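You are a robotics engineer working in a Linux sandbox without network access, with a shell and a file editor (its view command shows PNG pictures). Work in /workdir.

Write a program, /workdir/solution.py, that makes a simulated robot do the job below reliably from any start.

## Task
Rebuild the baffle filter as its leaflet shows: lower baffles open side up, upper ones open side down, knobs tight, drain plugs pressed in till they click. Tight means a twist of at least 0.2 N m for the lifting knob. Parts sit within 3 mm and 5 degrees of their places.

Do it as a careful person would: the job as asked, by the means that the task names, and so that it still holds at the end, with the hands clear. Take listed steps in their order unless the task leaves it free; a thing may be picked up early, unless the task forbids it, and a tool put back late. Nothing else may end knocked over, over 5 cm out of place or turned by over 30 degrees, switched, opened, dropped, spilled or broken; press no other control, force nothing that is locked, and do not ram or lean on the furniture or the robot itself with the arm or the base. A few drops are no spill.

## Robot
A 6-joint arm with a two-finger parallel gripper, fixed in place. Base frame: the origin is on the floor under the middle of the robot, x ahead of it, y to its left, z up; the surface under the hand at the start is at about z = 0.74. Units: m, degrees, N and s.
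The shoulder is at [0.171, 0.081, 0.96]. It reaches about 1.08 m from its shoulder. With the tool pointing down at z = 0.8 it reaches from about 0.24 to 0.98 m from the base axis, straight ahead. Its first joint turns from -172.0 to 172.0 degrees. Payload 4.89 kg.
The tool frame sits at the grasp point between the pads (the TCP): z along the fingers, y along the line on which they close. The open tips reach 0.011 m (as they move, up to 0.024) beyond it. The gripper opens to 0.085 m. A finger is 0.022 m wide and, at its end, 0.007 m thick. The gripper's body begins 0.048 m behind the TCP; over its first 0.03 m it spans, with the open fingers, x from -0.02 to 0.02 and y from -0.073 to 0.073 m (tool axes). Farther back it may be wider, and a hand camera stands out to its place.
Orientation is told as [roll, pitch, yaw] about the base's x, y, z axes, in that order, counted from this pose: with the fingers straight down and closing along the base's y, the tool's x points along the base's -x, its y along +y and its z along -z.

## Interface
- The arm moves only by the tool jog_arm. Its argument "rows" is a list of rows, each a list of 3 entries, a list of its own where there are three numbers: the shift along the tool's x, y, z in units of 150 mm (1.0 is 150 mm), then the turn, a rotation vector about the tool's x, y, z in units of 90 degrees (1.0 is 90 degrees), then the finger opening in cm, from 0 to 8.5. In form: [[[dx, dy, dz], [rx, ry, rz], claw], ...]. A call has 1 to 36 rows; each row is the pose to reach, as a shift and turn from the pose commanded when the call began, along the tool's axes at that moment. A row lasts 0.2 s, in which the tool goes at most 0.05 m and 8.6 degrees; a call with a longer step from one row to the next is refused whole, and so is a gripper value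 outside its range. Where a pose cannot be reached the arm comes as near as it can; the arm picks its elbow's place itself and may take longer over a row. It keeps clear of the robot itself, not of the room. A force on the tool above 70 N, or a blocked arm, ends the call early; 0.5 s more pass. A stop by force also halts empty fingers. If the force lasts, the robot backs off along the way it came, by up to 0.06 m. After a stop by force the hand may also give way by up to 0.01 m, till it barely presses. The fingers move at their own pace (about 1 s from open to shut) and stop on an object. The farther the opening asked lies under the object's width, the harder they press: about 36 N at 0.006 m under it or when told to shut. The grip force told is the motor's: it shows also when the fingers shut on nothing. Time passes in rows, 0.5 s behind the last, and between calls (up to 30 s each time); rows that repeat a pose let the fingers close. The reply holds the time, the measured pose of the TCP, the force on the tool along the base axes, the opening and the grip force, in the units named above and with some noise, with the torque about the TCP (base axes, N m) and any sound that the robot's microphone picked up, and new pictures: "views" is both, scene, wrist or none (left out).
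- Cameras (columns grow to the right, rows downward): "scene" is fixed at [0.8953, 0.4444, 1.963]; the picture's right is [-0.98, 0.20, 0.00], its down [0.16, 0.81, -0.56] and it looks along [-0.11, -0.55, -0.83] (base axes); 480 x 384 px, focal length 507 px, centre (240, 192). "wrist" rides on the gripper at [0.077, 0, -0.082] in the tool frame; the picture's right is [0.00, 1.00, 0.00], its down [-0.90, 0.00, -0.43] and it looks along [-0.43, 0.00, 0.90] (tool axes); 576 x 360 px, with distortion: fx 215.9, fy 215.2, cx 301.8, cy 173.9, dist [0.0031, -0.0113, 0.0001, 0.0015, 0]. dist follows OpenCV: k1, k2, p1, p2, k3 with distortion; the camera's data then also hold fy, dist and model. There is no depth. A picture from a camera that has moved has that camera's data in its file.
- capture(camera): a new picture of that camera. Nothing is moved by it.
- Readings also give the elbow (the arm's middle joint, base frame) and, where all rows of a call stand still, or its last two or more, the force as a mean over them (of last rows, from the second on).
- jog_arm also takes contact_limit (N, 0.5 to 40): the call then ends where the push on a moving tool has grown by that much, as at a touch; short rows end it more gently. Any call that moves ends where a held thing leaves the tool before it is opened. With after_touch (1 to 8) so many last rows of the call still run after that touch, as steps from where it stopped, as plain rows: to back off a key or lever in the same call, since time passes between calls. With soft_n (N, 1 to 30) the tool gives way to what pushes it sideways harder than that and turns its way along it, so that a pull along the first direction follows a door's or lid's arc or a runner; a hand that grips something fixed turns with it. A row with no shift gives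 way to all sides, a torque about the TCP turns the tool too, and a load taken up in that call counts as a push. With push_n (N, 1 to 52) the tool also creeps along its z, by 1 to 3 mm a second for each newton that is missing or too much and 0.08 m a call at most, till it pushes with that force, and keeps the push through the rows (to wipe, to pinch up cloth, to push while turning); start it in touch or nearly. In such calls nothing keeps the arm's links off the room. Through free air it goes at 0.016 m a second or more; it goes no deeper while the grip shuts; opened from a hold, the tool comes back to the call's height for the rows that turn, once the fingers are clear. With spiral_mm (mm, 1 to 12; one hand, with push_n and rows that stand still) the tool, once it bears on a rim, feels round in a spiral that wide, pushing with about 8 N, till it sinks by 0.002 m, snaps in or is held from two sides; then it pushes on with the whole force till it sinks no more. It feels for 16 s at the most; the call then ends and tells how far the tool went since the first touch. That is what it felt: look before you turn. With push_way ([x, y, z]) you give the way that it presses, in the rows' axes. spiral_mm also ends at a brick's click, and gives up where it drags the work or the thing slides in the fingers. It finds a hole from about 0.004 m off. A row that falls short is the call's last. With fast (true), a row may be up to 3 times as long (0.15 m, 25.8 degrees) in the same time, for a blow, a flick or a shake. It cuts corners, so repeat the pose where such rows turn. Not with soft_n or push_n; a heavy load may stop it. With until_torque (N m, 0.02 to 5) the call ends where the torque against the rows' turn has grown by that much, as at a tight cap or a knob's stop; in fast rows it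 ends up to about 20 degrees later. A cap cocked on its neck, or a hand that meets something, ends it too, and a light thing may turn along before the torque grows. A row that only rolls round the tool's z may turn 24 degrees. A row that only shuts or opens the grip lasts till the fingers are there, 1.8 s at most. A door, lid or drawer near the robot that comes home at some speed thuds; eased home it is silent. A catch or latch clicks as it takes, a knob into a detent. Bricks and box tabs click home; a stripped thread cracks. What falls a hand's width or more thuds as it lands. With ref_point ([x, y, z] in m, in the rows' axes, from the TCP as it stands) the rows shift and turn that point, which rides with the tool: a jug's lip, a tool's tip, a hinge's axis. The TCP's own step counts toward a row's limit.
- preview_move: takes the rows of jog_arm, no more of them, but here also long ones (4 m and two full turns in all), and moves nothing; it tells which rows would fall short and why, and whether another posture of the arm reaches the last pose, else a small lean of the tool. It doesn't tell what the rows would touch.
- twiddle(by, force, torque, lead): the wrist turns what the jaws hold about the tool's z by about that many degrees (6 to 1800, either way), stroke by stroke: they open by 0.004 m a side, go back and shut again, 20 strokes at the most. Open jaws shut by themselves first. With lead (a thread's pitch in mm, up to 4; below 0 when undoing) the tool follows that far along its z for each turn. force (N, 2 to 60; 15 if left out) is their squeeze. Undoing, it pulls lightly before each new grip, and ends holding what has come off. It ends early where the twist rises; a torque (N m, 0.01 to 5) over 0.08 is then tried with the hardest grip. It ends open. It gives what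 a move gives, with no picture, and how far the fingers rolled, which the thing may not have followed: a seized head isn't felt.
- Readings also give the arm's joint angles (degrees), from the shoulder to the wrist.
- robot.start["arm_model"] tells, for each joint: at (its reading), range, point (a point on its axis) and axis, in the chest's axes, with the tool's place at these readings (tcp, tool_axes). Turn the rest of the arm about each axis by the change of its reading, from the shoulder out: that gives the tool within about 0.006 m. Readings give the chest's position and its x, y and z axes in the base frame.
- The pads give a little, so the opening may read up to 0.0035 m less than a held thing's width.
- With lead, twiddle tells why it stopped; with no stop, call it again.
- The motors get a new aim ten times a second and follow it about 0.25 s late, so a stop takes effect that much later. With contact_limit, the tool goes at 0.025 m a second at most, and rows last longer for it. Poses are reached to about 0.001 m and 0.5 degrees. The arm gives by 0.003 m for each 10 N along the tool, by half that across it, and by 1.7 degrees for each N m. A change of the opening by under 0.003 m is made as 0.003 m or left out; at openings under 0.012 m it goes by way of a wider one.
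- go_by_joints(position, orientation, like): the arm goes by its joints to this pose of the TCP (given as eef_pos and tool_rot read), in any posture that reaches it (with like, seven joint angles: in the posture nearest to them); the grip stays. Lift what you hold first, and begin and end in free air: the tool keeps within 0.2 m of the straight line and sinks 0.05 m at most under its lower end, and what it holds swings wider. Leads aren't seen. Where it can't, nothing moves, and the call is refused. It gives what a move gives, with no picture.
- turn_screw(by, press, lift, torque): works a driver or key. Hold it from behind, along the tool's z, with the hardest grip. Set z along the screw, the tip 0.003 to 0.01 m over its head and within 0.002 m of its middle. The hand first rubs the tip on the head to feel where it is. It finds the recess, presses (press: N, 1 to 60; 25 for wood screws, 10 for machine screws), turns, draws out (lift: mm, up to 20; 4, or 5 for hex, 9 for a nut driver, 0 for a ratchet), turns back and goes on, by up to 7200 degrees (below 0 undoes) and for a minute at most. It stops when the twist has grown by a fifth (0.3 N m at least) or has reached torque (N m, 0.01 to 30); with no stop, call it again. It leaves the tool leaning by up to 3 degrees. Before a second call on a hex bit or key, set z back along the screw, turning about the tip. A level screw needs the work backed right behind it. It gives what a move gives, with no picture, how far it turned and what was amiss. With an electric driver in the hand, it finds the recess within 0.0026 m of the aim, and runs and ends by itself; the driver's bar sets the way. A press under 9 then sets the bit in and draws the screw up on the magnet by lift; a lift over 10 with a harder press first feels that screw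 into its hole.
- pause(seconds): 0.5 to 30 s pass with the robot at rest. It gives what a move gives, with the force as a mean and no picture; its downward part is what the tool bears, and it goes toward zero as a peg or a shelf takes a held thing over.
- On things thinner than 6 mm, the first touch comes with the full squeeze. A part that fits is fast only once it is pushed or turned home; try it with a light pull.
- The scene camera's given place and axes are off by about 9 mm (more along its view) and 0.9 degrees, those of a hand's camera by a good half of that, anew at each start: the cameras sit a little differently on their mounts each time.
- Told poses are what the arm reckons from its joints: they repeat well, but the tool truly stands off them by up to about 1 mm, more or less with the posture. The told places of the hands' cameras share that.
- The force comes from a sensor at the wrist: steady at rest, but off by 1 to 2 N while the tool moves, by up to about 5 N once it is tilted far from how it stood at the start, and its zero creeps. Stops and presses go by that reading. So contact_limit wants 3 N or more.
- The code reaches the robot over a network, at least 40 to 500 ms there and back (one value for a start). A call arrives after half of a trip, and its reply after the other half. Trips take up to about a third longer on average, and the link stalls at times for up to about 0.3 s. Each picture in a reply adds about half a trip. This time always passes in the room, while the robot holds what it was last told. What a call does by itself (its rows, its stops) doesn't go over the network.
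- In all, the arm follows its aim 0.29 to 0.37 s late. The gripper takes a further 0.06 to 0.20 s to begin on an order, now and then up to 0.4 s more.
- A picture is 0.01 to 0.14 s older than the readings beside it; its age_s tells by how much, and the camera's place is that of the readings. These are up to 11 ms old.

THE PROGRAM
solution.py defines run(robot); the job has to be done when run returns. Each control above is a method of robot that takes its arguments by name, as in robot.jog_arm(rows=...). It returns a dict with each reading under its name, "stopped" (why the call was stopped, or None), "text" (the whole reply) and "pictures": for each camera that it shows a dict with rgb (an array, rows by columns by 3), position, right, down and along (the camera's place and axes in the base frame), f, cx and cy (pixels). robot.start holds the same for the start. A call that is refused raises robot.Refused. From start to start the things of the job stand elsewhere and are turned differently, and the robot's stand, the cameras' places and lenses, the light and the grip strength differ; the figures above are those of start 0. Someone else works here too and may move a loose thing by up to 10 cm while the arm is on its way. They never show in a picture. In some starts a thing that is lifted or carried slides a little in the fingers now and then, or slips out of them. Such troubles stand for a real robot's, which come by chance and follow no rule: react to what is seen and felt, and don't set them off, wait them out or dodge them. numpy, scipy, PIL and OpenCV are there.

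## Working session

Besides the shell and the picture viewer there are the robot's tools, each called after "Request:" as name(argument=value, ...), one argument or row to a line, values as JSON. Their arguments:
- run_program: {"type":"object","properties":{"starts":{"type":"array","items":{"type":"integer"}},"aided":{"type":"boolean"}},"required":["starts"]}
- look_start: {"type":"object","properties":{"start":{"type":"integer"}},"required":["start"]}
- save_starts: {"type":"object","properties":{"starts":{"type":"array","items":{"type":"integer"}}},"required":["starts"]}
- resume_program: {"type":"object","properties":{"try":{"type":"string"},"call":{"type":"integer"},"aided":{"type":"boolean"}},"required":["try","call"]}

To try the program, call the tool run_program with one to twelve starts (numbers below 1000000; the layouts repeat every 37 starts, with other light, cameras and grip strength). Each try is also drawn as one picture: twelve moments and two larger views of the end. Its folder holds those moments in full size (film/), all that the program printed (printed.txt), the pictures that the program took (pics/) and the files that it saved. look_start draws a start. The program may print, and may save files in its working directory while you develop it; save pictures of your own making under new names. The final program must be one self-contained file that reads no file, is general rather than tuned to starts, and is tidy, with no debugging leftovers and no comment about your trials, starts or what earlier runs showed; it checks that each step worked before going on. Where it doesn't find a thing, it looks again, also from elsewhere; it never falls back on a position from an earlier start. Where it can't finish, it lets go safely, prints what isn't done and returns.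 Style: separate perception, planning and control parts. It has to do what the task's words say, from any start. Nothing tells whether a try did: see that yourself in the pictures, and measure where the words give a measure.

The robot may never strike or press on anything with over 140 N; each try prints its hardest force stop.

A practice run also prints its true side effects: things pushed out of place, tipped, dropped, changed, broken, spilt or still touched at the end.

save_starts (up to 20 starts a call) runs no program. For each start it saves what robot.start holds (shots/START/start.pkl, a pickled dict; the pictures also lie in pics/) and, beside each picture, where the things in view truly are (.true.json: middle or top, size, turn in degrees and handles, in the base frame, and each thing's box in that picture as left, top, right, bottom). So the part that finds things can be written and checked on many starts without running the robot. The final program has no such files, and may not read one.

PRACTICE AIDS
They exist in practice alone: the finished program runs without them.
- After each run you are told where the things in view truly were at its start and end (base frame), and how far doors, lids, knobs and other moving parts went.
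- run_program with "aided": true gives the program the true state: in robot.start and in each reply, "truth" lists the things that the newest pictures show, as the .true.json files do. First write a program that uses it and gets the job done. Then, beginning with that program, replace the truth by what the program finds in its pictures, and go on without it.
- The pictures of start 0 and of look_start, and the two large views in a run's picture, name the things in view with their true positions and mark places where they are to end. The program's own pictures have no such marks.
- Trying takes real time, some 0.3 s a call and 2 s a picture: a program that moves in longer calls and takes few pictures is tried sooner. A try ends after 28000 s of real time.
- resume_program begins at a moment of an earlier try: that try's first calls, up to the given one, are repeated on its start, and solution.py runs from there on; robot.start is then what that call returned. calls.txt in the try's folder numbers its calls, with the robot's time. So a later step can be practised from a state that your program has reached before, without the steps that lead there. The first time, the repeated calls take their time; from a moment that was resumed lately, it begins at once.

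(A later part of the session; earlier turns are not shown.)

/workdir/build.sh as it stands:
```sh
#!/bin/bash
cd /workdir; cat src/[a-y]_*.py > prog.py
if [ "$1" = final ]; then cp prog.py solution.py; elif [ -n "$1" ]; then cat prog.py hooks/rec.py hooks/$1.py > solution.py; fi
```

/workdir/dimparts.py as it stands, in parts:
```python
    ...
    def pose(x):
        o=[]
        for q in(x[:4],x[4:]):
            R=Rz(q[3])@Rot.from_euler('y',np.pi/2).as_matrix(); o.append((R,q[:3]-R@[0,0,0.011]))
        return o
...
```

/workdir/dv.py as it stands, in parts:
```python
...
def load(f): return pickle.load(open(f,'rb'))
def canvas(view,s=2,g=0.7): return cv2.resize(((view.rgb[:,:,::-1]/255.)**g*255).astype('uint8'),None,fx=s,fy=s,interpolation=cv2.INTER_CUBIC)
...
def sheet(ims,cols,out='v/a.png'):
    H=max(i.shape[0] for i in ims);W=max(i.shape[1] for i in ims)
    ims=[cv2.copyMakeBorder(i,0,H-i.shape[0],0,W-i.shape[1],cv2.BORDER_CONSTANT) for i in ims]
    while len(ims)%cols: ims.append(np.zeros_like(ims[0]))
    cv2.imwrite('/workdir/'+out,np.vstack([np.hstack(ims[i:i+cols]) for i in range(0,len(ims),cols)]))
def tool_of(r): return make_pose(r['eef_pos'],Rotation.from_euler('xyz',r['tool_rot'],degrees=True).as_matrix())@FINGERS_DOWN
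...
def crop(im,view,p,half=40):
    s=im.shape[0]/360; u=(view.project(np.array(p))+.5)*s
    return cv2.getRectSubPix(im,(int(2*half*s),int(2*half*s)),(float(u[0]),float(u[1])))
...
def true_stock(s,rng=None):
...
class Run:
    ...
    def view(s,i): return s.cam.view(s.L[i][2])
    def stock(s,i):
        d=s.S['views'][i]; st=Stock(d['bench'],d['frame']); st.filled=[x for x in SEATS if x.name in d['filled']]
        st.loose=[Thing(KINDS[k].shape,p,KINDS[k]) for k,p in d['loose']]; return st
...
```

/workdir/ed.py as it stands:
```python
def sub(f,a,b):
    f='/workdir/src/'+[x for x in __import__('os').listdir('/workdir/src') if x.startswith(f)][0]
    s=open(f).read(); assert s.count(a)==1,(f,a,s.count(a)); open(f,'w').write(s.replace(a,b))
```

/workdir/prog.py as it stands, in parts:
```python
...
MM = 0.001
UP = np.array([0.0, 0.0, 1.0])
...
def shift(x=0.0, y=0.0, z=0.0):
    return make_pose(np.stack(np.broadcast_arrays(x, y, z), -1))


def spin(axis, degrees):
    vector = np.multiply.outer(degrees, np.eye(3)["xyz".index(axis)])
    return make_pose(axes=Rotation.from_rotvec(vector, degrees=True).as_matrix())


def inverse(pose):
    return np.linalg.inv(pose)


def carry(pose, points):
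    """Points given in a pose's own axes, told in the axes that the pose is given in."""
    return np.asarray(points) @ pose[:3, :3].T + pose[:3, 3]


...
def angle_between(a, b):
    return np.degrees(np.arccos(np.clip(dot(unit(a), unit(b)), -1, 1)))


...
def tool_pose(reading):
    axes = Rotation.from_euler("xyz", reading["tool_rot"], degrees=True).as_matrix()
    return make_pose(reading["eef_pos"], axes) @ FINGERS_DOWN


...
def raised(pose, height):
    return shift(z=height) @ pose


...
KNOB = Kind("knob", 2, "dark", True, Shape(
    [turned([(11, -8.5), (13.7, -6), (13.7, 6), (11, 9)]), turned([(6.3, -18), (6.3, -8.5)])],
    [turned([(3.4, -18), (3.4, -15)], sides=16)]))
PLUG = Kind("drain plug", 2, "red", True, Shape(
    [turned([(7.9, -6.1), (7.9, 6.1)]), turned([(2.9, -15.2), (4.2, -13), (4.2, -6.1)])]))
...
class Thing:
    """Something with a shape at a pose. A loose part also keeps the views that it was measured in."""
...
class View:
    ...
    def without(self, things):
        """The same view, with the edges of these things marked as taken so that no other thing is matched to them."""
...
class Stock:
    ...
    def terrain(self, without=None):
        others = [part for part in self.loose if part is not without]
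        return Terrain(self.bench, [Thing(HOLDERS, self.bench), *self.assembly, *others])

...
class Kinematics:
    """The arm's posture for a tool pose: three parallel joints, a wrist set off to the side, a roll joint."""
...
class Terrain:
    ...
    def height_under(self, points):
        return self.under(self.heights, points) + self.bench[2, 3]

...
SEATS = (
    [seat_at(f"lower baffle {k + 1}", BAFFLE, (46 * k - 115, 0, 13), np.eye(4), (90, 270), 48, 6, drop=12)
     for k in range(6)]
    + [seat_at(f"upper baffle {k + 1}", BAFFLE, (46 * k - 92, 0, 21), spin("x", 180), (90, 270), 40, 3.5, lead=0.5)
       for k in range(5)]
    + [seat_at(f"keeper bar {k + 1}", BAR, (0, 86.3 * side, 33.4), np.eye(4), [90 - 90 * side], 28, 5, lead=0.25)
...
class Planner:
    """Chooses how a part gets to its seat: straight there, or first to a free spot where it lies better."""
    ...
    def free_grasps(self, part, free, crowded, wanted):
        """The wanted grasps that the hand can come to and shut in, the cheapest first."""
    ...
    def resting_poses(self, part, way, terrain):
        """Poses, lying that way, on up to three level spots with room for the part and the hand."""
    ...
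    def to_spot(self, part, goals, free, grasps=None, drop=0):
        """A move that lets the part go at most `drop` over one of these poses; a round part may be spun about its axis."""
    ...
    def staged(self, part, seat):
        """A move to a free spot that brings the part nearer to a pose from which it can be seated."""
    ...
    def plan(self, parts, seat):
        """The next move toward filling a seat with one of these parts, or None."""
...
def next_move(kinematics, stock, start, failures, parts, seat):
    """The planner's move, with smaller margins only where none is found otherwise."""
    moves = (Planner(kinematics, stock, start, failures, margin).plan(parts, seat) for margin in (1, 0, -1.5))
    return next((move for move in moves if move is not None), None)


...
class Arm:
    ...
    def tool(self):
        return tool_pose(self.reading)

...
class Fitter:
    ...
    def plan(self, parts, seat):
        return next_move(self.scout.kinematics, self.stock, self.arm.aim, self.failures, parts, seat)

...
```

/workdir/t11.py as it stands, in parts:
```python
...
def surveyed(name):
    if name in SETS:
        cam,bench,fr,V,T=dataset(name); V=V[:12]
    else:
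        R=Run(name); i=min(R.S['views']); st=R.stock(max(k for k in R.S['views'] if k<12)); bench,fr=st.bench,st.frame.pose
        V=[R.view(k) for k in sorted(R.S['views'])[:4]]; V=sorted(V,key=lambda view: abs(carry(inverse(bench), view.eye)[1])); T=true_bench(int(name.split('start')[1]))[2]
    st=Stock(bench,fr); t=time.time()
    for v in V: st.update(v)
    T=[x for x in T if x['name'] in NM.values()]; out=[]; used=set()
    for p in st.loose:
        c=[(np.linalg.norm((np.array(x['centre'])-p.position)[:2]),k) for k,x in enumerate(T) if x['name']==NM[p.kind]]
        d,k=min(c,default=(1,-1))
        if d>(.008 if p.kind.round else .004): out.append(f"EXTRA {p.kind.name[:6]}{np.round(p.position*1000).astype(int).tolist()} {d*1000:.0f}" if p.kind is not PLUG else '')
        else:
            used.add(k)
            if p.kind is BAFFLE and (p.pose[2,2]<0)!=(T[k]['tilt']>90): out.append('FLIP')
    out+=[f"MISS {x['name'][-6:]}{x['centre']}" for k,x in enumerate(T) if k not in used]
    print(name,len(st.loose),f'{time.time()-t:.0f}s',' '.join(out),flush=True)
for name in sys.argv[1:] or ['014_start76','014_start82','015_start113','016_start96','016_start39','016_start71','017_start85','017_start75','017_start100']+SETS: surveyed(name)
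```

```bash
cd /workdir; cat hooks/*.py | head -150; cat dv.py; cat replay.py mkresume.py sh.py; tail -60 runs/025_start166/trace.txt
```

```text
# ---- development tracing ----
_run=run; _T=open('trace.txt','w'); _R=[None]
def _say(*a): print(f"{_R[0].n}/{_A[0].reading['time_s']:.0f}" if _A[0] else '',*a,file=_T,flush=True)
_A=[None]
def _wrap(owner,name,fmt):
    g=globals(); fn=getattr(owner,name) if owner else g[name]
    def w(*a,**k):
        try: r=fn(*a,**k)
        except Exception as e: _say(name,'RAISED',type(e).__name__,str(e)[:150]); raise
        try:
            t=fmt(r,*a,**k)
            if t is not None: _say(name,t)
        except Exception as e: _say(name,'fmt',repr(e))
        return r
    if owner: setattr(owner,name,w)
    else: g[name]=w
def _mm(v): return np.round(np.asarray(v)*1000,1).tolist()
def _v(v): return ','.join(f'{x:.1f}'.replace('-0.0','0').replace('0.0','0') if abs(x)<.05 else f'{x:.1f}' for x in v)
def _d(a,b,axes=np.eye(3)):
    s=step_between(a,b); return f"d {_v(s[:3]@axes*1000)} r {_v(np.degrees(s[3:]@axes))}"
def _p(p): return f"{p.kind.name[:6]}{np.round(p.position*1000).astype(int).tolist()}/{angle_between(p.pose[:3,2],UP):.0f}"
_ai=Arm.__init__
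def _init(s,r): _ai(s,r); _A[0]=s
Arm.__init__=_init
_wrap(Scout,'survey',lambda r,s:' '.join(map(_p,s.stock.loose))+f" frame {_mm(s.stock.frame.position)} {heading(s.stock.frame.pose):.2f} in bench {_mm(carry(inverse(s.stock.bench),s.stock.frame.position))}")
_wrap(Scout,'search',lambda r,s,seat,near:' '.join(map(_p,s.stock.loose)))
_wrap(Fitter,'approach',lambda m,s,mv,seat:f"{seat.name} {_p(m.part)} {'STAGE ' if m.seat is None else ''}lean {angle_between(m.grasp.tool[:3,2],-UP):.0f}>{angle_between(m.tool[:3,2],-UP):.0f} w{m.grasp.width*1000:.0f}+{(m.grasp.opening-m.grasp.width)*1000:.0f} cost {m.cost:.1f}")
_wrap(Fitter,'pick',lambda r,s,m:f"w {s.arm.width*1000:.1f} {_d(m.grasp.held,s.held.pose)}")
_wrap(None,'measure_held',lambda r,v,k,h:f"{_d(h,r[0])} s{r[1]:.2f}")
_ms=mean_support; _S=[]
def mean_support(*a,**k): r=_ms(*a,**k); _S.append(r); return r
_tf=Stock.track_frame
def _track(s,*a):
    b=s.frame.pose; r=_tf(s,*a); _say('frame',r,_d(b,s.frame.pose),np.round(_S[-2:],2)); return r
Stock.track_frame=_track
_lk=likeness; _L=[None]
def likeness(v,p,b=()): r=_lk(v,p,b); _L[0]=(r,p); return r
_wrap(Stock,'shows_seated',lambda r,s,v,seat,h=0:f"{r} {_d(raised(s.frame.pose@seat.poses[0],h),_L[0][1].pose,s.frame.pose[:3,:3])} e{_L[0][0].edges:.2f} c{_L[0][0].colour:.2f}")
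_wrap(Arm,'feel',lambda r,s,poses,f:f"{r} left {_v((poses[-1][:3,3]-s.tool[:3,3])*1000)} F {_v(s.reading['force'])}")
_wrap(Arm,'press',lambda r,s,*f,**k:f"{f} {k} {r} {(s.reading['stopped'] or '')[17:80]} z {s.tool[2,3]*1000:.1f}")
_tw=Arm.twist; _TQ=[]
def _twist(s,d): r=_tw(s,d); _TQ.append(f"{r:.2f}"+('' if d else '*')); return r
Arm.twist=_twist
def _tq(r,s,l): t=' '.join(_TQ); _TQ.clear(); return f"{r} {t}"
_wrap(Fitter,'tighten',_tq)
_wrap(Stock,'find_stray',lambda r,s,k,v,near:f"near {_mm(near)} "+(_p(s.stray) if s.stray in s.loose else 'none'))
_wrap(Scout,'inspect',lambda r,s,seat,*a:' '.join(_p(p) for p in s.stock.loose if p.kind is seat.kind))
_wrap(Fitter,"lower",lambda r,s,seat,t,f:f"{r} {_v((s.arm.tool-t)[:3,3]*1000)}")
_wrap(Fitter,'press_home',lambda r,s,seat:f"{r}")
_wrap(Arm,'wind',lambda r,s,to,op,*a,**k:(f"{s.roll:.0f}/{to:.0f} {(r or '')[:40]}" if r else None))
_wrap(Arm,'jog',lambda r,s,rows,**k:(f"heard {r['heard']}" if r.get('heard') else (r['stopped'][:120] if r['stopped'] and ('left' in r['stopped'] or not {'contact_limit','until_torque','push_n'}&set(k)) else None)))
for _n in ('place','set_down','free_hand','insert','screw_on'): _wrap(Fitter,_n,lambda r,*a:None)
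_fh=Fitter.free_hand; _N=[0]; _LIM=[9]
def _free(s):
    _N[0]+=1
    if _N[0]>_LIM[0]: raise Stuck('dev limit')
    return _fh(s)
Fitter.free_hand=_free
def run(robot):
    _R[0]=robot=_Rec(robot)
    _run(robot); _say('end')

def run(robot):
    robot=_Rec(robot); sc=Scout(robot); sc.survey(); f=Fitter(sc); arm=sc.arm
    _j=Arm.jog
    def jog(s,rows,**k):
        t=s.reading['time_s']; r=_j(s,rows,**k)
        if 'push_n' in k: print(robot.n,f"{r['time_s']-t:.1f}s",k['push_n'],'P',np.round((s.tool[:3,3]-AIM[0][:3,3])*1000,1),r['tool_rot'],'F',r['force'],r['gripper_width'],'|',r['text'].split('chest axes')[1][60:].replace('\n',' | ')[:420])
        return r
    Arm.jog=jog; AIM=[None]
    for seat,trials in zip(SEATS[-2:],([((3.5,0),9),((0,-3.5),9),((0,0),40)],[((-2.5,2.5),40)])):
        for _ in range(4):
            mv=f.approach(f.choose(seat),seat); f.pick(mv)
            if mv.seat is not None: break
            f.set_down(mv)
        tool=mv.tool
        for (x,y),force in trials:
            h=f.held.pose; tool=f.line_up(seat,tool); AIM[0]=tool; aim=shift(x*MM,y*MM)@tool
            print(robot.n,'held change',np.round((f.held.pose-h)[:3,3]*1000,1),round(float(turn_between(h,f.held.pose)),1),'lean',angle_between(tool[:3,2],-UP).round(),'shortfall at seat',sc.space().shortfall(raised(tool,-seat.rest)[None],f.grasp.width)*1000)
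            arm.feel([raised(aim,seat.hover-8*MM),raised(aim,-2.5*MM)],4)
            print('touch',np.round((arm.tool[:3,3]-tool[:3,3])*1000,1))
            print('click',arm.press(force,spiral_mm=5))
            if force<20: arm.follow(arm.line([raised(arm.aim,15*MM)],8*MM))
        part,view=f.let_go(); print('seated',sc.stock.shows_seated(view,seat)); sc.stock.filled.append(seat)


# ---- development recorder ----
import pickle as _pk, time as _tm
class _Rec:
    def __init__(s,robot): s._r=robot; s.start=robot.start; s.Refused=robot.Refused; s.n=0; s.f=open('log.pkl','wb'); _pk.dump(('start',{},robot.start),s.f)
    def __getattr__(s,name):
        fn=getattr(s._r,name)
        def call(**kw):
            r=fn(**kw); s.n+=1; _pk.dump((name,kw,r),s.f); s.f.flush(); return r
        return call

# ---- development tracing ----
_run=run; _T=open('trace.txt','w'); _R=[None]
def _say(*a): print(f"{_R[0].n}/{_A[0].reading['time_s']:.0f}" if _A[0] else '',*a,file=_T,flush=True)
_A=[None]
def _wrap(owner,name,fmt):
    g=globals(); fn=getattr(owner,name) if owner else g[name]
    def w(*a,**k):
        try: r=fn(*a,**k)
        except Exception as e: _say(name,'RAISED',type(e).__name__,str(e)[:150]); raise
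        try:
            t=fmt(r,*a,**k)
            if t is not None: _say(name,t)
        except Exception as e: _say(name,'fmt',repr(e))
        return r
    if owner: setattr(owner,name,w)
    else: g[name]=w
def _mm(v): return np.round(np.asarray(v)*1000,1).tolist()
def _v(v): return ','.join(f'{x:.1f}'.replace('-0.0','0').replace('0.0','0') if abs(x)<.05 else f'{x:.1f}' for x in v)
def _d(a,b,axes=np.eye(3)):
    s=step_between(a,b); return f"d {_v(s[:3]@axes*1000)} r {_v(np.degrees(s[3:]@axes))}"
def _p(p): return f"{p.kind.name[:6]}{np.round(p.position*1000).astype(int).tolist()}/{angle_between(p.pose[:3,2],UP):.0f}"
_ai=Arm.__init__
def _init(s,r): _ai(s,r); _A[0]=s
Arm.__init__=_init
_wrap(Scout,'survey',lambda r,s:' '.join(map(_p,s.stock.loose))+f" frame {_mm(s.stock.frame.position)} {heading(s.stock.frame.pose):.2f} in bench {_mm(carry(inverse(s.stock.bench),s.stock.frame.position))}")
_wrap(Scout,'search',lambda r,s,seat,near:' '.join(map(_p,s.stock.loose)))
_wrap(Fitter,'approach',lambda m,s,mv,seat:f"{seat.name} {_p(m.part)} {'STAGE ' if m.seat is None else ''}lean {angle_between(m.grasp.tool[:3,2],-UP):.0f}>{angle_between(m.tool[:3,2],-UP):.0f} w{m.grasp.width*1000:.0f}+{(m.grasp.opening-m.grasp.width)*1000:.0f} cost {m.cost:.1f}")
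_wrap(Fitter,'pick',lambda r,s,m:f"w {s.arm.width*1000:.1f} {_d(m.grasp.held,s.held.pose)}")
_wrap(None,'measure_held',lambda r,v,k,h:f"{_d(h,r[0])} s{r[1]:.2f}")
_ms=mean_support; _S=[]
def mean_support(*a,**k): r=_ms(*a,**k); _S.append(r); return r
_tf=Stock.track_frame
def _track(s,*a):
    b=s.frame.pose; r=_tf(s,*a); _say('frame',r,_d(b,s.frame.pose),np.round(_S[-2:],2)); return r
Stock.track_frame=_track
_lk=likeness; _L=[None]
def likeness(v,p,b=()): r=_lk(v,p,b); _L[0]=(r,p); return r
_wrap(Stock,'shows_seated',lambda r,s,v,seat,h=0:f"{r} {_d(raised(s.frame.pose@seat.poses[0],h),_L[0][1].pose,s.frame.pose[:3,:3])} e{_L[0][0].edges:.2f} c{_L[0][0].colour:.2f}")
_wrap(Arm,'feel',lambda r,s,poses,f:f"{r} left {_v((poses[-1][:3,3]-s.tool[:3,3])*1000)} F {_v(s.reading['force'])}")
_wrap(Arm,'press',lambda r,s,f,**k:f"{f} {(r['stopped'] or '')[17:80]} z {s.tool[2,3]*1000:.1f}")
_tw=Arm.twist; _TQ=[]
def _twist(s,d): r=_tw(s,d); _TQ.append(f"{r:.2f}"+('' if d else '*')); return r
Arm.twist=_twist
def _tq(r,s,l): t=' '.join(_TQ); _TQ.clear(); return f"{r} {t}"
_wrap(Fitter,'tighten',_tq)
_wrap(Stock,'find_stray',lambda r,s,k,v,near:f"near {_mm(near)} "+(_p(s.stray) if s.stray in s.loose else 'none'))
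_wrap(Scout,'inspect',lambda r,s,seat,*a:' '.join(_p(p) for p in s.stock.loose if p.kind is seat.kind))
_wrap(Fitter,"lower",lambda r,s,seat,t,f:f"{r} {_v((s.arm.tool-t)[:3,3]*1000)}")
_wrap(Fitter,'press_home',lambda r,s,seat:f"{r}")
_wrap(Arm,'wind',lambda r,s,to,op,*a,**k:(f"{s.roll:.0f}/{to:.0f} {(r or '')[:40]}" if r else None))
_wrap(Arm,'jog',lambda r,s,rows,**k:(f"heard {r['heard']}" if r.get('heard') else (r['stopped'][:120] if r['stopped'] and ('left' in r['stopped'] or not {'contact_limit','until_torque','push_n'}&set(k)) else None)))
for _n in ('place','set_down','free_hand','insert','screw_on'): _wrap(Fitter,_n,lambda r,*a:None)
_fh=Fitter.free_hand; _N=[0]; _LIM=[9]
from prog import *
import pickle,glob,time,json,sys
np.set_printoptions(precision=4,suppress=True,linewidth=200)
def load(f): return pickle.load(open(f,'rb'))
def canvas(view,s=2,g=0.7): return cv2.resize(((view.rgb[:,:,::-1]/255.)**g*255).astype('uint8'),None,fx=s,fy=s,interpolation=cv2.INTER_CUBIC)
def draw(img,view,shape,pose,col=(0,255,0),r=1):
    s=img.shape[0]/view.rgb.shape[0]
    i=shape.visible(carry(inverse(pose),view.eye)); uv=view.project(carry(pose,shape.points[i]))
    for u in (uv+.5)*s-.5: cv2.circle(img,tuple(np.round(u).astype(int)),r,col,-1)
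    return img
def outline(img,mask,col=(0,0,255)):
    m=cv2.resize(mask.astype('uint8'),img.shape[1::-1],interpolation=cv2.INTER_NEAREST); cs,_=cv2.findContours(m,cv2.RETR_LIST,cv2.CHAIN_APPROX_NONE); cv2.drawContours(img,cs,-1,col,1); return img
def sheet(ims,cols,out='v/a.png'):
    H=max(i.shape[0] for i in ims);W=max(i.shape[1] for i in ims)
    ims=[cv2.copyMakeBorder(i,0,H-i.shape[0],0,W-i.shape[1],cv2.BORDER_CONSTANT) for i in ims]
    while len(ims)%cols: ims.append(np.zeros_like(ims[0]))
    cv2.imwrite('/workdir/'+out,np.vstack([np.hstack(ims[i:i+cols]) for i in range(0,len(ims),cols)]))
def tool_of(r): return make_pose(r['eef_pos'],Rotation.from_euler('xyz',r['tool_rot'],degrees=True).as_matrix())@FINGERS_DOWN
def true_bench(s):
    T=json.load(open(f'/workdir/shots/{s%37}/pics/000_scene.true.json'))['things']
    up=[t for t in T if t['name']=='baffle' and t['tilt']==180]
    c=np.mean([t['centre'] for t in up],0); yaw=(up[0]['yaw']+270)%180-90
    f=shift(*c)@spin('z',yaw)@shift(-0.036,0.3,-0.007)
    return f@shift(0.0657),f@spin('z',90),T
def log(d):
    f=open(glob.glob('/workdir/runs/'+d+'*/log.pkl')[0] if not d.endswith('.pkl') else d,'rb'); o=[]
    while True:
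        try: o.append(pickle.load(f))
        except EOFError: return o
import os
def dataset(name):
    """calibrated views of a run: cam, bench, frame, views, truth"""
    L=log(name); s=int(name.split('start')[1]); cam=WristCamera(L[0][2]); bench,frame,T=true_bench(s)
    cf=f'/workdir/v/mount_{name}.npy'
    if not os.path.exists(cf):
        V=[cam.view(r) for n,k,r in L[:4]]; F=[find_frame(v,bench) for v in V]; ok=[i for i in range(4) if F[i] is not None]
        fr=cam.calibrate([V[i] for i in ok],[F[i] for i in ok]); np.save(cf,np.stack([cam.mount,fr]))
    cam.mount,fr=np.load(cf); cam.calibrated=True
    return cam,bench,fr,[cam.view(r) for n,k,r in L if r.get('pictures',{}).get('wrist')],T
SETS=['009_start0','009_start2']+[f'010_start{s}' for s in (40, 41, 43, 45, 48, 54, 59, 65, 66, 69)]
def crop(im,view,p,half=40):
    s=im.shape[0]/360; u=(view.project(np.array(p))+.5)*s
    return cv2.getRectSubPix(im,(int(2*half*s),int(2*half*s)),(float(u[0]),float(u[1])))
NM={BAFFLE:'baffle',BAR:'keeper bar',KNOB:'lifting knob',PLUG:'drain plug'}
def true_stock(s,rng=None):
    bench,frame,T=true_bench(s); st=Stock(bench,frame); g=Terrain(bench,[st.frame])
    for t in T:
        kind=[k for k in NM if NM[k]==t['name']]
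        if not kind: continue
        kind=kind[0]; c=np.array(t['centre'])
        if kind.round:
            yaw=t['yaw'] if rng is None else rng.uniform(0,360)
            p=make_pose(c)@spin('z',yaw)@spin('y',t['tilt'])@shift(z=.0045)
        else:
            p=make_pose(c)@spin('z',t['yaw']+(90 if kind is BAFFLE else 0))@spin('x',180*(t['tilt']>90))
            if 3<t['tilt']<90: p=settled(g,kind.shape,p)
        st.loose.append(Thing(kind.shape,p,kind))
    return st
KINDS={k.name:k for k in (BAFFLE,BAR,KNOB,PLUG)}
class Run:
    def __init__(s,name):
        s.name=name; s.L=log(name); s.S=load(glob.glob(f'/workdir/v/state_{name}*.pkl')[0]); s.cam=WristCamera(s.L[0][2]); s.cam.calibrated=True
        s.cam.mount=next(iter(s.S['views'].values()))['mount']
    def view(s,i): return s.cam.view(s.L[i][2])
    def stock(s,i):
        d=s.S['views'][i]; st=Stock(d['bench'],d['frame']); st.filled=[x for x in SEATS if x.name in d['filled']]
        st.loose=[Thing(KINDS[k].shape,p,KINDS[k]) for k,p in d['loose']]; return st
def dd(a,b,axes=np.eye(3)):
    s=step_between(a,b); return f"d{np.round(s[:3]@axes*1000,1).tolist()} r{np.round(np.degrees(s[3:]@axes),1).tolist()}"
"""Replays a run's own solution.py on its log and dumps the state at each picture to v/state_<run>.pkl"""
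import sys,os,pickle,glob,types,tempfile,numpy as np
def log(d):
    f=open(d+'/log.pkl','rb'); o=[]
    while True:
        try: o.append(pickle.load(f))
        except EOFError: return o
class End(BaseException): pass
def main(name):
    d=glob.glob('/workdir/runs/'+name+'*')[0]; L=log(d); os.chdir(tempfile.mkdtemp())
    M=types.ModuleType('sol'); sys.modules['sol']=M; exec(compile(open(d+'/solution.py').read(),'sol','exec'),M.__dict__)
    class R:
        Refused=type('Refused',(Exception,),{}); start=L[0][2]; n=0
        def __getattr__(s,a):
            def call(**k):
                R.n+=1
                if R.n>=len(L): raise End()
                if a=='jog_arm' and len(k['rows'])!=len(L[R.n][1]['rows']): print('diverged at',R.n); raise End()
                return L[R.n][2]
            return call
    out={'views':{},'held':[]}; S=[None]
    v0=M.Scout.view
    def view(s):
        if s.stock: out['views'][R.n]=dict(mount=s.camera.mount,bench=s.stock.bench,frame=s.stock.frame.pose,filled=[x.name for x in s.stock.filled],loose=[(p.kind.name,p.pose) for p in s.stock.loose])
        return v0(s)
    M.Scout.view=view; m0=M.measure_held
    def mh(v,k,h): r=m0(v,k,h); out['held'].append((R.n,k.name,h,r[0],r[1])); return r
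    M.measure_held=mh
    try: M.run(R())
    except End: pass
    pickle.dump(out,open(f'/workdir/v/state_{os.path.basename(d)}.pkl','wb')); print(name,R.n,len(L),len(out['views']))
for a in sys.argv[1:]: main(a)
"""mkresume.py RUN CALL [lost x y z]: builds solution.py that goes on from that call of a replayed run"""
from dv import *
import subprocess
name,call=sys.argv[1],int(sys.argv[2]); R=Run(name); d=R.S['views'][min(k for k in R.S['views'] if k>=call)]; s0=R.L[0][2]
l=lambda a:repr(np.asarray(a).tolist())
pic={k:(v.tolist() if isinstance(v,np.ndarray) else v) for k,v in s0['pictures']['wrist'].items() if k!='rgb'}
start={k:s0[k] for k in ('eef_pos','tool_rot','chest position','arm_model')}
lost=[float(x) for x in sys.argv[4:7]]
open('hooks/res.py','w').write(open('hooks/dbg.py').read()+f'''
_S0={start!r}; _S0['pictures']={{'wrist':{{**{pic!r},'rgb':np.zeros((360,576,3),np.uint8)}}}}
def run(robot):
    _R[0]=robot=_Rec(robot); K={{k.name:k for k in (BAFFLE,BAR,KNOB,PLUG)}}
    sc=Scout.__new__(Scout); sc.robot,sc.arm,sc.eyes=robot,Arm(robot),defaultdict(list)
    sc.camera,sc.kinematics=WristCamera(_S0),Kinematics(_S0); sc.camera.mount=np.array({l(d['mount'])}); sc.camera.calibrated=True
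    st=sc.stock=Stock(np.array({l(d['bench'])}),np.array({l(d['frame'])})); st.filled=[x for x in SEATS if x.name in {d['filled']!r}]
    st.loose=[Thing(K[k].shape,np.array(p),K[k]) for k,p in {[(k,p.tolist()) for k,p in d['loose']]!r}]
    f=Fitter(sc); todo=[x for x in SEATS if not st.holds(x)]
    try:
        if {lost!r}:
            f.last_seen[todo[0].kind]=np.array({lost!r}); f.counted=st.count(todo[0].kind)+1; f.regroup(todo[0],None)
        for seat in todo[:_SEATS[0]]: f.fill(seat); print('done',seat.name)
    except (Stuck,Setback,Interrupted) as e: print('stuck',e)
    sc.arm.lift(0.08)
_SEATS=[{os.environ.get('N',20)}]
''')
subprocess.run(['./build.sh','res'])
from dv import *
def show(L,ids):
  for i in ids:
    n,k,r=L[i]; print(i,r['time_s'],{a:(len(b),np.round(np.array(b[-1][0])*150,1).tolist(),round(b[-1][1][2]*90),round(b[-1][2],2)) if a=='rows' else b for a,b in k.items()},'->',r['eef_pos'],r['joint angles'][-1],'w',r['gripper_width'],r['grip_force'],'F',r['force'],'T',r['torque'],r.get('heard'),(r['stopped'] or '')[:150])
if __name__=='__main__':
  A=log('014_start76'); show(A,range(27,33)); B=log('014_start82'); print(); show(B,[113,114,115,166,167,168,169,170,171,191,192,193,194,195,196,197])
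  for i,(n,k,r) in enumerate(A):
    if 'left' in (r.get('stopped') or ''): show(A,[i-1,i])
  ims=[]
  for L,ids in ((A,(27,30)),(B,(200,203,206,207))):
    for i in ids: ims.append(cv2.resize(canvas(WristCamera(L[0][2]).view(L[i][2]),1,0.6),None,fx=1.1,fy=1.1))
  sheet(ims,2)
119/372 shows_seated True d -0.5,-0.1,-0.3 r -0.6,0.1,-0.1 e0.68 c0.96
122/380 feel False left -0.5,-0.2,-0.1 F 0.7,-0.5,0.4
135/440 wind 28/165 stopped in row 12: the torque grew by th
152/461 tighten True 0.02* 0.02* 0.06 0.11 0.13 0.14 0.15 0.17 0.21 0.21 0.18 0.29 0.31 0.31 0.39
154/465 frame True d 0.4,0.1,0 r 0,0,0.1 [0.63 0.63]
154/465 shows_seated True d -0.3,-0.3,-0.7 r -1.1,-1.1,0 e0.66 c0.95
155/469 approach knob 2 knob[826, -274, 767]/0 lean 0>0 w27+16 cost 0.1
156/476 feel False left -0.6,-0.1,-0.4 F 0.3,-0.1,0.3
158/480 feel False left -0.5,0.2,0.2 F 0.6,0.6,-0.8
158/480 pick w 27.3 d 0.1,0,0.4 r 0,0,0
159/483 measure_held d -0.4,0,-0.3 r 0,-0.3,0 s0.67
159/483 frame True d 0.2,0.6,0 r 0,0,0 [0.61 0.61]
160/485 feel True left -0.1,0.6,-6.8 F 0.2,0.3,-0.3
161/492 press (9,) {'spiral_mm': 5} False : it sank and bears again, or is held from two sides; the comma z 829.9
161/492 lower True -0.2,-0.8,-1.0
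163/496 frame True d 0.3,-0.3,0 r 0,0,0.2 [0.67 0.67]
163/496 shows_seated True d -0.2,0.6,1.1 r 1.4,-0.1,0 e0.64 c0.90
166/503 feel False left 0.1,0.1,0.2 F 0.5,0.2,0.1
179/563 wind 30/165 stopped in row 12: the torque grew by th
196/586 tighten True 0.01* 0.01* 0.15 0.09 0.16 0.15 0.19 0.16 0.09 0.14 0.21 0.24 0.24 0.28 0.39
198/590 frame True d 0.2,0.1,0 r 0,0,0 [0.62 0.62]
198/590 shows_seated True d -0.2,0.7,1.3 r 0.4,0.9,0 e0.63 c0.82
199/595 approach drain plug 1 drain [680, -317, 758]/90 STAGE lean 0>0 w16+16 cost 0.8
200/604 feel False left -0.4,0.2,0 F 0.5,0.4,0.2
201/606 pick w 14.7 d -0.3,0,0 r 0,0,0
202/608 measure_held d -0.1,0,-0.1 r 0,0.1,0 s0.47
203/611 feel True left 0.2,0.3,-3.9 F 0.9,0.3,0.2
209/632 approach drain plug 1 drain [645, -245, 757]/90 lean 60>30 w16+16 cost 6.5
210/643 feel False left -0.6,0.4,0.3 F 0.1,2.8,2.6
211/644 pick w 14.7 d 0.4,0,0.2 r 0,0,0
212/648 measure_held d -0.9,0,-0.7 r 0,0.4,0 s0.43
212/648 frame True d -0.7,0.6,0 r 0,0,0 [0.69 0.68]
213/651 feel True left -0.3,0.3,-2.7 F 3.1,-0.2,-3.3
215/657 press (9,) {} False  z 798.7
215/657 lower True 0.4,-0.2,-0.9
217/661 frame True d -0.1,0,0 r 0,0,0 [0.69 0.69]
217/661 shows_seated True d -0.6,0,-1.8 r -1.1,-0.1,0 e0.79 c0.98
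219/665 feel True left -0.6,-0.3,-8.5 F 0.7,0,0.3
220/669 jog heard snap
222/675 press (24.0, 48) {} True  z 808.7
223/676 press_home True
237/736 search drain [755, -357, 746]/178
250/803 search baffle[247, 174, 747]/180 keeper[301, -372, 800]/0 drain [753, -352, 748]/86
251/808 approach RAISED Setback the drain plug cannot be taken
265/867 search keeper[301, -372, 800]/0 drain [754, -358, 746]/177
283/943 search keeper[301, -372, 800]/0 drain [757, -347, 756]/47
285/954 approach RAISED Setback the drain plug cannot be taken
299/1009 search keeper[301, -372, 800]/0 drain [755, -357, 746]/177
317/1080 search keeper[301, -372, 800]/0 drain [755, -358, 746]/174
333/1149 search keeper[301, -372, 800]/0 drain [754, -358, 746]/177
349/1216 search keeper[301, -372, 800]/0 drain [754, -358, 746]/178
355/1241 search keeper[301, -372, 800]/0 drain [755, -357, 749]/110
356/1248 approach drain plug 2 drain [755, -357, 749]/120 STAGE lean 0>30 w16+16 cost 2.5
357/1257 feel False left -0.6,-0.4,0 F 0.4,0.3,0.5
358/1258 pick w 15.2 d -0.4,0,0 r 0,0,0
359/1261 measure_held d -1.3,0,-0.9 r 0,0.2,0 s0.40
360/1264 feel True left -0.7,-0.3,-9.0 F -0.8,1.3,2.7
377/1335 search keeper[301, -372, 800]/0 drain [743, -150, 756]/180
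378/1345 approach RAISED Setback the drain plug cannot be taken
380/1357 end
```

```bash
cd /workdir; export OMP_NUM_THREADS=1 OPENBLAS_NUM_THREADS=1; head -3 runs/025_start166/trace.txt; ls runs/025_start166 runs/025_start166/film; time python3 replay.py 025_start166
```

```text
7/26 survey keeper[769, 96, 755]/0 keeper[832, 96, 755]/0 knob[834, -130, 767]/0 baffle[654, 396, 757]/0 baffle[775, 334, 757]/0 baffle[597, 395, 757]/0 baffle[717, 396, 757]/0 baffle[835, 395, 757]/0 baffle[537, 396, 757]/0 baffle[536, -205, 757]/180 baffle[657, -204, 757]/180 baffle[715, -204, 757]/180 baffle[595, -205, 757]/180 baffle[777, -205, 757]/180 knob[825, -273, 768]/0 drain [680, -317, 759]/99 drain [755, -358, 746]/175 frame [619.7, 95.7, 749.9] 89.99 in bench [-65.9, 0.7, 0.0]
8/40 approach lower baffle 1 baffle[537, 395, 757]/0 lean 0>0 w30+16 cost 1.5
9/46 feel False left 0.2,0.2,0.4 F 0.7,-0.1,0.6
runs/025_start166:
calls.txt
film
film.png
log.pkl
pics
printed.txt
solution.py
trace.txt

runs/025_start166/film:
00_0s.png
01_51s.png
02_101s.png
03_149s.png
04_212s.png
05_296s.png
06_465s.png
07_644s.png
08_800s.png
09_939s.png
10_1163s.png
11_1358s.png
drain plug 2: no drain plug is found that the hand can take
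drain plug 2: the drain plug cannot be taken
drain plug 2: no drain plug is found that the hand can take
drain plug 2: the drain plug cannot be taken
drain plug 2: no drain plug is found that the hand can take
drain plug 2: no drain plug is found that the hand can take
drain plug 2: no drain plug is found that the hand can take
drain plug 2: no drain plug is found that the hand can take
drain plug 2: the drain plug cannot be taken
Stopped: the drain plug cannot be taken.
Not done: drain plug 2.
025_start166 380 381 178
real	5m56.063s
user	5m21.307s
sys	0m2.840s
```

```bash
cd /workdir; export OMP_NUM_THREADS=1 OPENBLAS_NUM_THREADS=1; cat > t17.py <<'E'
from dv import *
R=Run('025_start166')
ims=[]
ids=[i for i in R.S['views'] if i in (251,285,356,357,359,361,362,363,364,378)]
print(sorted(R.S['views'])[-110:])
for i,p in ((251,(755,-357,750)),(285,(755,-357,750)),(356,(755,-357,750)),(224,(755,-357,750))):
    v=R.view(i); im=canvas(v,5,0.7); 
    ims.append(crop(im,v,np.array(p)/1000,40))
for i in (362,363,364,378):
    if i in R.S['views']:
        v=R.view(i); im=canvas(v,5,0.7); ims.append(crop(im,v,np.array((743,-150,756))/1000,40))
sheet(ims,4)
st=R.stock(251); print(carry(inverse(st.bench),np.array([.755,-.357,.746])), carry(inverse(st.bench),np.array([.743,-.150,.756])))
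E
python3 t17.py
```

```text
[234, 235, 236, 237, 239, 240, 241, 242, 243, 244, 245, 246, 247, 248, 250, 251, 253, 255, 256, 257, 258, 259, 260, 261, 262, 263, 264, 265, 267, 269, 270, 272, 274, 277, 278, 279, 280, 281, 282, 283, 284, 285, 287, 288, 289, 290, 291, 293, 294, 295, 296, 297, 298, 299, 301, 302, 305, 306, 307, 308, 309, 310, 311, 313, 314, 317, 319, 321, 323, 324, 325, 326, 327, 328, 330, 331, 332, 333, 335, 337, 338, 341, 342, 343, 344, 345, 346, 347, 348, 349, 352, 353, 354, 355, 356, 359, 362, 363, 364, 365, 366, 367, 369, 370, 371, 372, 375, 376, 377, 378]
[ 0.0695 -0.452  -0.0039] [ 0.0574 -0.245   0.0061]
```

View /workdir/v/a.png

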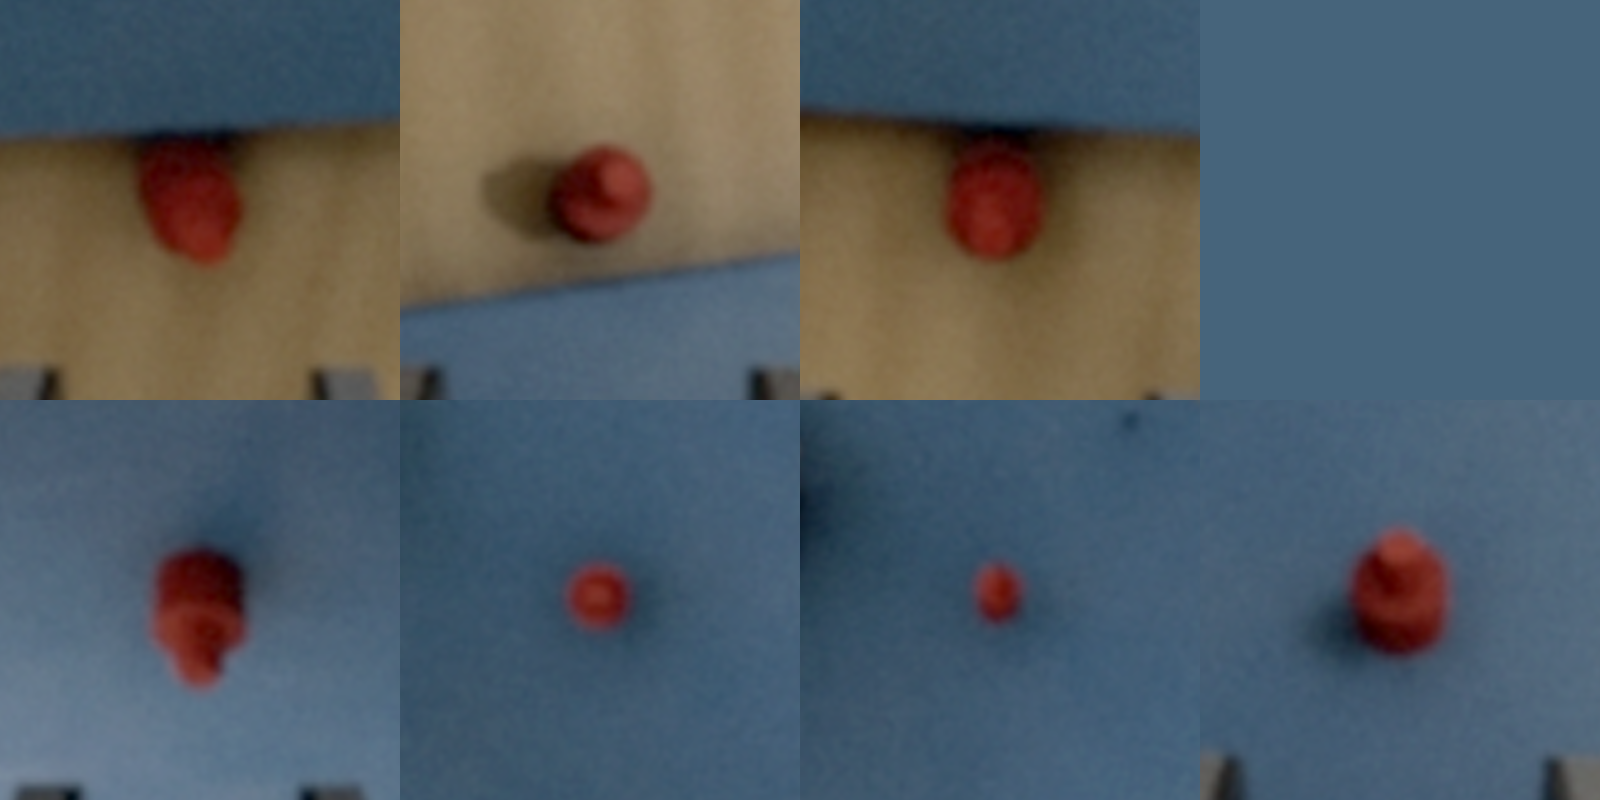

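```bash
cd /workdir; export OMP_NUM_THREADS=1 OPENBLAS_NUM_THREADS=1; cat tp.py; cat > t17.py <<'E'
from dv import *
R=Run('025_start166')
kin=Kinematics(R.L[0][2])
for i in (253,378):
    st=R.stock(i); start=tool_of(R.L[i][2])
    st.loose=[p for p in st.loose if p.kind is PLUG] or [Thing(PLUG.shape,shift(.755,-.357,.7461)@spin('x',180),PLUG)]
    p=st.loose[0]; print(p.position,angle_between(p.pose[:3,2],UP))
    for margin in (1,0,-1.5):
        P=Planner(kin,st,start,(),margin); free=P.without(p)
        G=list(P.free_grasps(p,free,P.crowded,lambda h:np.ones(len(h),bool)))
        print(margin,len(G),Counter(round(angle_between(g.tool[:3,2],-UP)) for g in G))
        t=time.time(); m=P.staged(p,SEATS[-1]); print(m and (angle_between(m.grasp.tool[:3,2],-UP),angle_between(m.tool[:3,2],-UP),m.cost),time.time()-t)
E
python3 t17.py
```

```text
from dv import *
def one(s):
    st=true_stock(s); r=load(f'shots/{s}/start.pkl'); kin=Kinematics(r); here=tool_pose(r); o=f'{s}: '; t0=time.time(); tm=0
    for seat in SEATS:
        for k in range(5):
            up=(st.frame.pose@seat.poses[0])[2,2]
            parts=[p for p in st.loose if p.kind is seat.kind and (p.kind.round or p.pose[2,2]*up>0)]
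            if not parts: o+='-'; break
            t1=time.time(); pl=Planner(kin,st,here); m=next_move(kin,st,here,(),parts,seat); tm=max(tm,time.time()-t1)
            if m is None: o+=f' NONE({seat.name}) '; st.loose.remove(parts[0]); break
            g=m.grasp; lean=angle_between(g.tool[:3,2],-UP)
            if pl.crowded.route(here,g.tool@shift(z=-LOOK_BACK),g.opening) is None: o+=' NOROUTE1 '
            load_=[carry(g.held,m.part.shape.points[::5])]
            if pl.without(m.part).route(raised(g.tool,.02),raised(m.tool,.03),g.width,load_) is None: o+=' NOROUTE2 '
            odd=lean>13 or g.width<.005 or m.seat is None or g.opening-g.width<.015
            o+=(f" {seat.kind.name[:2] if seat.kind is not KNOB else 'KN'}[{'S ' if m.seat is None else ''}{lean:.0f}>{angle_between(m.tool[:3,2],-UP):.0f} w{g.width*1000:.0f}+{(g.opening-g.width)*1000:.0f}] " if odd else '.')
            here=raised(m.tool,.06); m.part.pose=m.tool@g.held
            if m.seat is not None:
                m.part.pose[2,3]=(st.frame.pose@seat.poses[0])[2,3]; st.loose.remove(m.part); st.filled.append(seat); break
        else: o+=' LOOP '
    return o.replace('  ',' ')+f' {time.time()-t0:.0f}s max {tm:.1f}'
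if __name__=='__main__':
    from multiprocessing import Pool
    cv2.setNumThreads(1)
    for l in Pool(2).imap(one,[int(a) for a in sys.argv[1:]] or range(37)): print(l)
[ 0.754  -0.3581  0.7467] 178.25324591494322
1 233 Counter({12: 66, 1: 54, 24: 48, 0: 18, 33: 18, 36: 15, 48: 14})
None 1.4114882946014404
0 293 Counter({12: 72, 24: 64, 1: 54, 33: 29, 36: 27, 48: 23, 0: 18, 57: 6})
None 1.3717296123504639
-1.5 388 Counter({24: 80, 12: 72, 1: 54, 33: 41, 36: 41, 48: 40, 57: 26, 0: 18, 60: 16})
None 1.3974218368530273
[ 0.7429 -0.1495  0.7563] 179.72753627191076
1 2721 Counter({12: 924, 0: 594, 24: 528, 36: 198, 33: 159, 48: 156, 57: 84, 60: 78})
None 1.6411943435668945
0 3375 Counter({12: 1056, 24: 792, 0: 594, 36: 330, 33: 279, 48: 156, 57: 84, 60: 84})
None 1.7165441513061523
-1.5 4263 Counter({12: 1188, 24: 1056, 0: 594, 36: 459, 33: 393, 48: 309, 57: 138, 60: 126})
(np.float64(57.000019334475084), np.float64(33.26434690401637), np.float64(8.267847572874926)) 1.5629165172576904
```

```bash
cd /workdir; export OMP_NUM_THREADS=1 OPENBLAS_NUM_THREADS=1; cat > e.py <<'E'
from ed import sub
sub('h_',"""        return self.to_spot(part, handy, free) or self.to_spot(part, lying, free)
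""","""        return first(self.to_spot(part, goals, free, drop=drop) for drop in (0, 6 * MM) for goals in (handy, lying))
""")
sub('h_',"""    moves = (Planner(kinematics, stock, start, failures, margin).plan(parts, seat) for margin in (1, 0, -1.5))
    return next((move for move in moves if move is not None), None)
""","""    return first(Planner(kinematics, stock, start, failures, margin).plan(parts, seat) for margin in (1, 0, -1.5))
""")
sub('h_',"""        for way in (min(ways, key=lambda way: abs(way[2, 2] - now.pose[2, 2])), as_it_is):
            move = self.to_spot(now, self.resting_poses(now, way, self.crowded.terrain), self.crowded, [grasp], 15 * MM)
            if move is not None:
                return move
        return None
""","""        return first(self.to_spot(now, self.resting_poses(now, way, self.crowded.terrain), self.crowded, [grasp], 15 * MM)
                     for way in (min(ways, key=lambda way: abs(way[2, 2] - now.pose[2, 2])), as_it_is))
""")
sub('h_',"""        for part in parts:
            moves = moves or [move for move in [self.staged(part, seat)] if move is not None]
        return min(moves, key=lambda move: move.cost, default=None)
""","""        return min(moves, key=lambda move: move.cost, default=None) or first(self.staged(part, seat) for part in parts)
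""")
sub('h_',"""class Planner:
""","""def first(moves):
    return next((move for move in moves if move is not None), None)


class Planner:
""")
E
python3 e.py; ./build.sh; python3 t17.py
cat > t18.py <<'E'
from dv import *
rng=np.random.default_rng(int(sys.argv[1]))
for trial in range(int(sys.argv[2])):
    s=int(rng.integers(37)); st=true_stock(s); r=load(f'shots/{s}/start.pkl'); kin=Kinematics(r); here=tool_pose(r)
    kind=(PLUG,KNOB)[trial%2]; seat=SEATS[-1-trial//2%2] if kind is PLUG else SEATS[-3-trial//2%2]
    st.loose=[]; st.filled=list(SEATS[:SEATS.index(seat)] if False else SEATS[:[x.name for x in SEATS].index(seat.name)])
    way=[spin('x',180),spin('x',180),spin('y',90)][trial//4%3]
    x,y=rng.uniform(-0.05,0.25),rng.uniform(-0.56,-0.24)
    T=st.terrain(); c=carry(st.bench,(x,y,0)); h=T.height_under(c+np.array([[a,b,0] for a in (-.015,0,.015) for b in (-.015,0,.015)]))
    if np.ptp(h)>.001: continue
    p=Thing(kind.shape,shift(c[0],c[1],h[0]-(kind.shape.points@way[2,:3]).min())@spin('z',rng.uniform(0,360))@way,kind); st.loose=[p]
    o=f'{s} {kind.name} {x:.2f},{y:.2f} t{angle_between(p.pose[:3,2],UP):.0f}:'; t=time.time()
    for k in range(5):
        m=next_move(kin,st,here,(),[p],seat)
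        if m is None: o+=' NONE'; break
        g=m.grasp; pose=m.tool@g.held; low=carry(pose,kind.shape.points); gap=(low[:,2]-T.height_under(low)).min()
        o+=f" [{angle_between(g.tool[:3,2],-UP):.0f}>{angle_between(m.tool[:3,2],-UP):.0f} t{angle_between(pose[:3,2],UP):.0f}"+(f" drop{gap*1000:.1f}]" if m.seat is None else ']')
        here=raised(m.tool,.06)
        if m.seat is not None: break
        p.pose=raised(pose,-gap)
    else: o+=' LOOP'
    print(o,f'{time.time()-t:.0f}s',flush=True)
E
python3 t18.py 0 48
```

```text
[ 0.754  -0.3581  0.7467] 178.25324591494322
1 233 Counter({12: 66, 1: 54, 24: 48, 0: 18, 33: 18, 36: 15, 48: 14})
None 1.5689570903778076
0 293 Counter({12: 72, 24: 64, 1: 54, 33: 29, 36: 27, 48: 23, 0: 18, 57: 6})
(np.float64(48.00616590567352), np.float64(40.494847838960084), np.float64(9.177353355803401)) 1.501603603363037
-1.5 388 Counter({24: 80, 12: 72, 1: 54, 33: 41, 36: 41, 48: 40, 57: 26, 0: 18, 60: 16})
(np.float64(48.00616590567352), np.float64(40.494847902773365), np.float64(7.526980635548443)) 1.4004576206207275
[ 0.7429 -0.1495  0.7563] 179.72753627191076
1 2721 Counter({12: 924, 0: 594, 24: 528, 36: 198, 33: 159, 48: 156, 57: 84, 60: 78})
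(np.float64(60.00001718915018), np.float64(30.264346904257206), np.float64(7.858532192072264)) 1.6842503547668457
0 3375 Counter({12: 1056, 24: 792, 0: 594, 36: 330, 33: 279, 48: 156, 57: 84, 60: 84})
(np.float64(60.00001718915018), np.float64(30.264346904257206), np.float64(7.4446433031833745)) 1.6455340385437012
-1.5 4263 Counter({12: 1188, 24: 1056, 0: 594, 36: 459, 33: 393, 48: 309, 57: 138, 60: 126})
(np.float64(57.000019334475084), np.float64(33.26434690401637), np.float64(8.267847572874926)) 1.1950159072875977
31 drain plug 0.03,-0.55 t180: [57>33 t90 drop5.2] [60>30 t0] 2s
22 knob 0.23,-0.30 t180: [57>33 t90 drop1.2] [57>33 t0 drop0.0] [0>0 t0] 1s
14 drain plug -0.04,-0.33 t180: [60>30 t90 drop4.6] [60>30 t0] 2s
31 knob 0.21,-0.39 t180: [48>42 t90 drop2.6] [50>42 t0 drop0.0] [0>0 t0] 1s
17 drain plug -0.04,-0.52 t180: [57>33 t90 drop5.3] [60>30 t0] 1s
15 knob 0.14,-0.36 t180: [57>33 t90 drop1.2] [48>42 t0 drop0.0] [0>0 t0] 1s
17 drain plug 0.24,-0.34 t90: [24>0 t90 drop0.0] [60>30 t0] 1s
4 knob 0.04,-0.40 t90: [0>0 t90 drop0.0] [50>42 t0 drop0.0] [0>0 t0] 1s
2 drain plug 0.06,-0.38 t180: [60>30 t90 drop4.6] [60>30 t0] 1s
28 drain plug 0.22,-0.49 t180: [48>42 t90 drop5.7] [60>30 t0] 2s
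14 knob -0.02,-0.29 t180: [60>30 t90 drop0.6] [48>42 t0 drop0.0] [0>0 t0] 2s
11 drain plug 0.21,-0.54 t180: [60>30 t90 drop4.6] [60>30 t0] 2s
8 knob -0.00,-0.42 t180: [60>30 t90 drop0.6] [48>42 t0 drop0.0] [0>0 t0] 1s
8 knob 0.01,-0.53 t180: [60>30 t90 drop0.5] [48>42 t0 drop0.0] [0>0 t0] 1s
33 drain plug 0.15,-0.50 t90: [0>0 t90 drop0.0] [57>33 t0] 1s
11 knob 0.06,-0.53 t90: [12>12 t90 drop0.0] [48>42 t0 drop0.0] [0>0 t0] 1s
28 drain plug 0.08,-0.25 t90: [57>33 t0] 0s
34 knob 0.08,-0.36 t90: [0>0 t90 drop0.0] [48>42 t0 drop0.0] [0>0 t0] 1s
22 drain plug 0.09,-0.32 t180: [60>30 t90 drop4.7] [60>30 t0] 1s
35 knob 0.11,-0.31 t180: [60>30 t90 drop0.6] [50>42 t0 drop0.0] [0>0 t0] 1s
27 knob -0.02,-0.33 t180: [60>30 t90 drop0.6] [48>42 t0 drop0.0] [0>0 t0] 1s
24 drain plug -0.05,-0.28 t180: [57>33 t90 drop5.3] [0>0 t90 drop0.1] [60>30 t0] 3s
35 knob 0.24,-0.51 t180: [57>33 t90 drop1.2] [48>42 t0 drop0.0] [0>0 t0] 1s
32 knob 0.02,-0.30 t180: [60>30 t90 drop0.6] [50>42 t0 drop0.0] [0>0 t0] 1s
35 drain plug 0.11,-0.42 t90: [0>0 t90 drop0.0] [60>30 t0] 1s
9 knob -0.04,-0.33 t90: [0>0 t90 drop0.0] [50>42 t0 drop0.0] [0>0 t0] 1s
18 drain plug 0.17,-0.55 t90: [24>24 t90 drop0.0] [57>33 t0] 1s
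1 knob 0.10,-0.26 t90: [48>42 t0 drop0.0] [0>0 t0] 0s
31 knob 0.08,-0.25 t180: [57>33 t90 drop1.1] [48>42 t0 drop0.0] [0>0 t0] 1s
28 drain plug 0.02,-0.28 t180: [60>30 t90 drop4.6] [60>30 t0] 2s
9 knob -0.01,-0.47 t180: [57>33 t90 drop1.1] [48>42 t0 drop0.0] [0>0 t0] 1s
18 drain plug 0.14,-0.25 t180: [57>33 t90 drop5.3] [60>30 t0] 2s
30 knob 0.12,-0.37 t180: [60>30 t90 drop0.6] [50>42 t0 drop0.0] [0>0 t0] 1s
34 drain plug 0.07,-0.27 t90: [0>0 t90 drop0.0] [60>30 t0] 1s
5 knob 0.20,-0.43 t90: [19>12 t90 drop0.0] [50>42 t0 drop0.0] [0>0 t0] 1s
4 drain plug 0.06,-0.53 t90: [12>12 t90 drop0.0] [57>33 t0] 1s
0 knob 0.03,-0.34 t90: [0>0 t90 drop0.0] [48>42 t0 drop0.0] [0>0 t0] 1s
```

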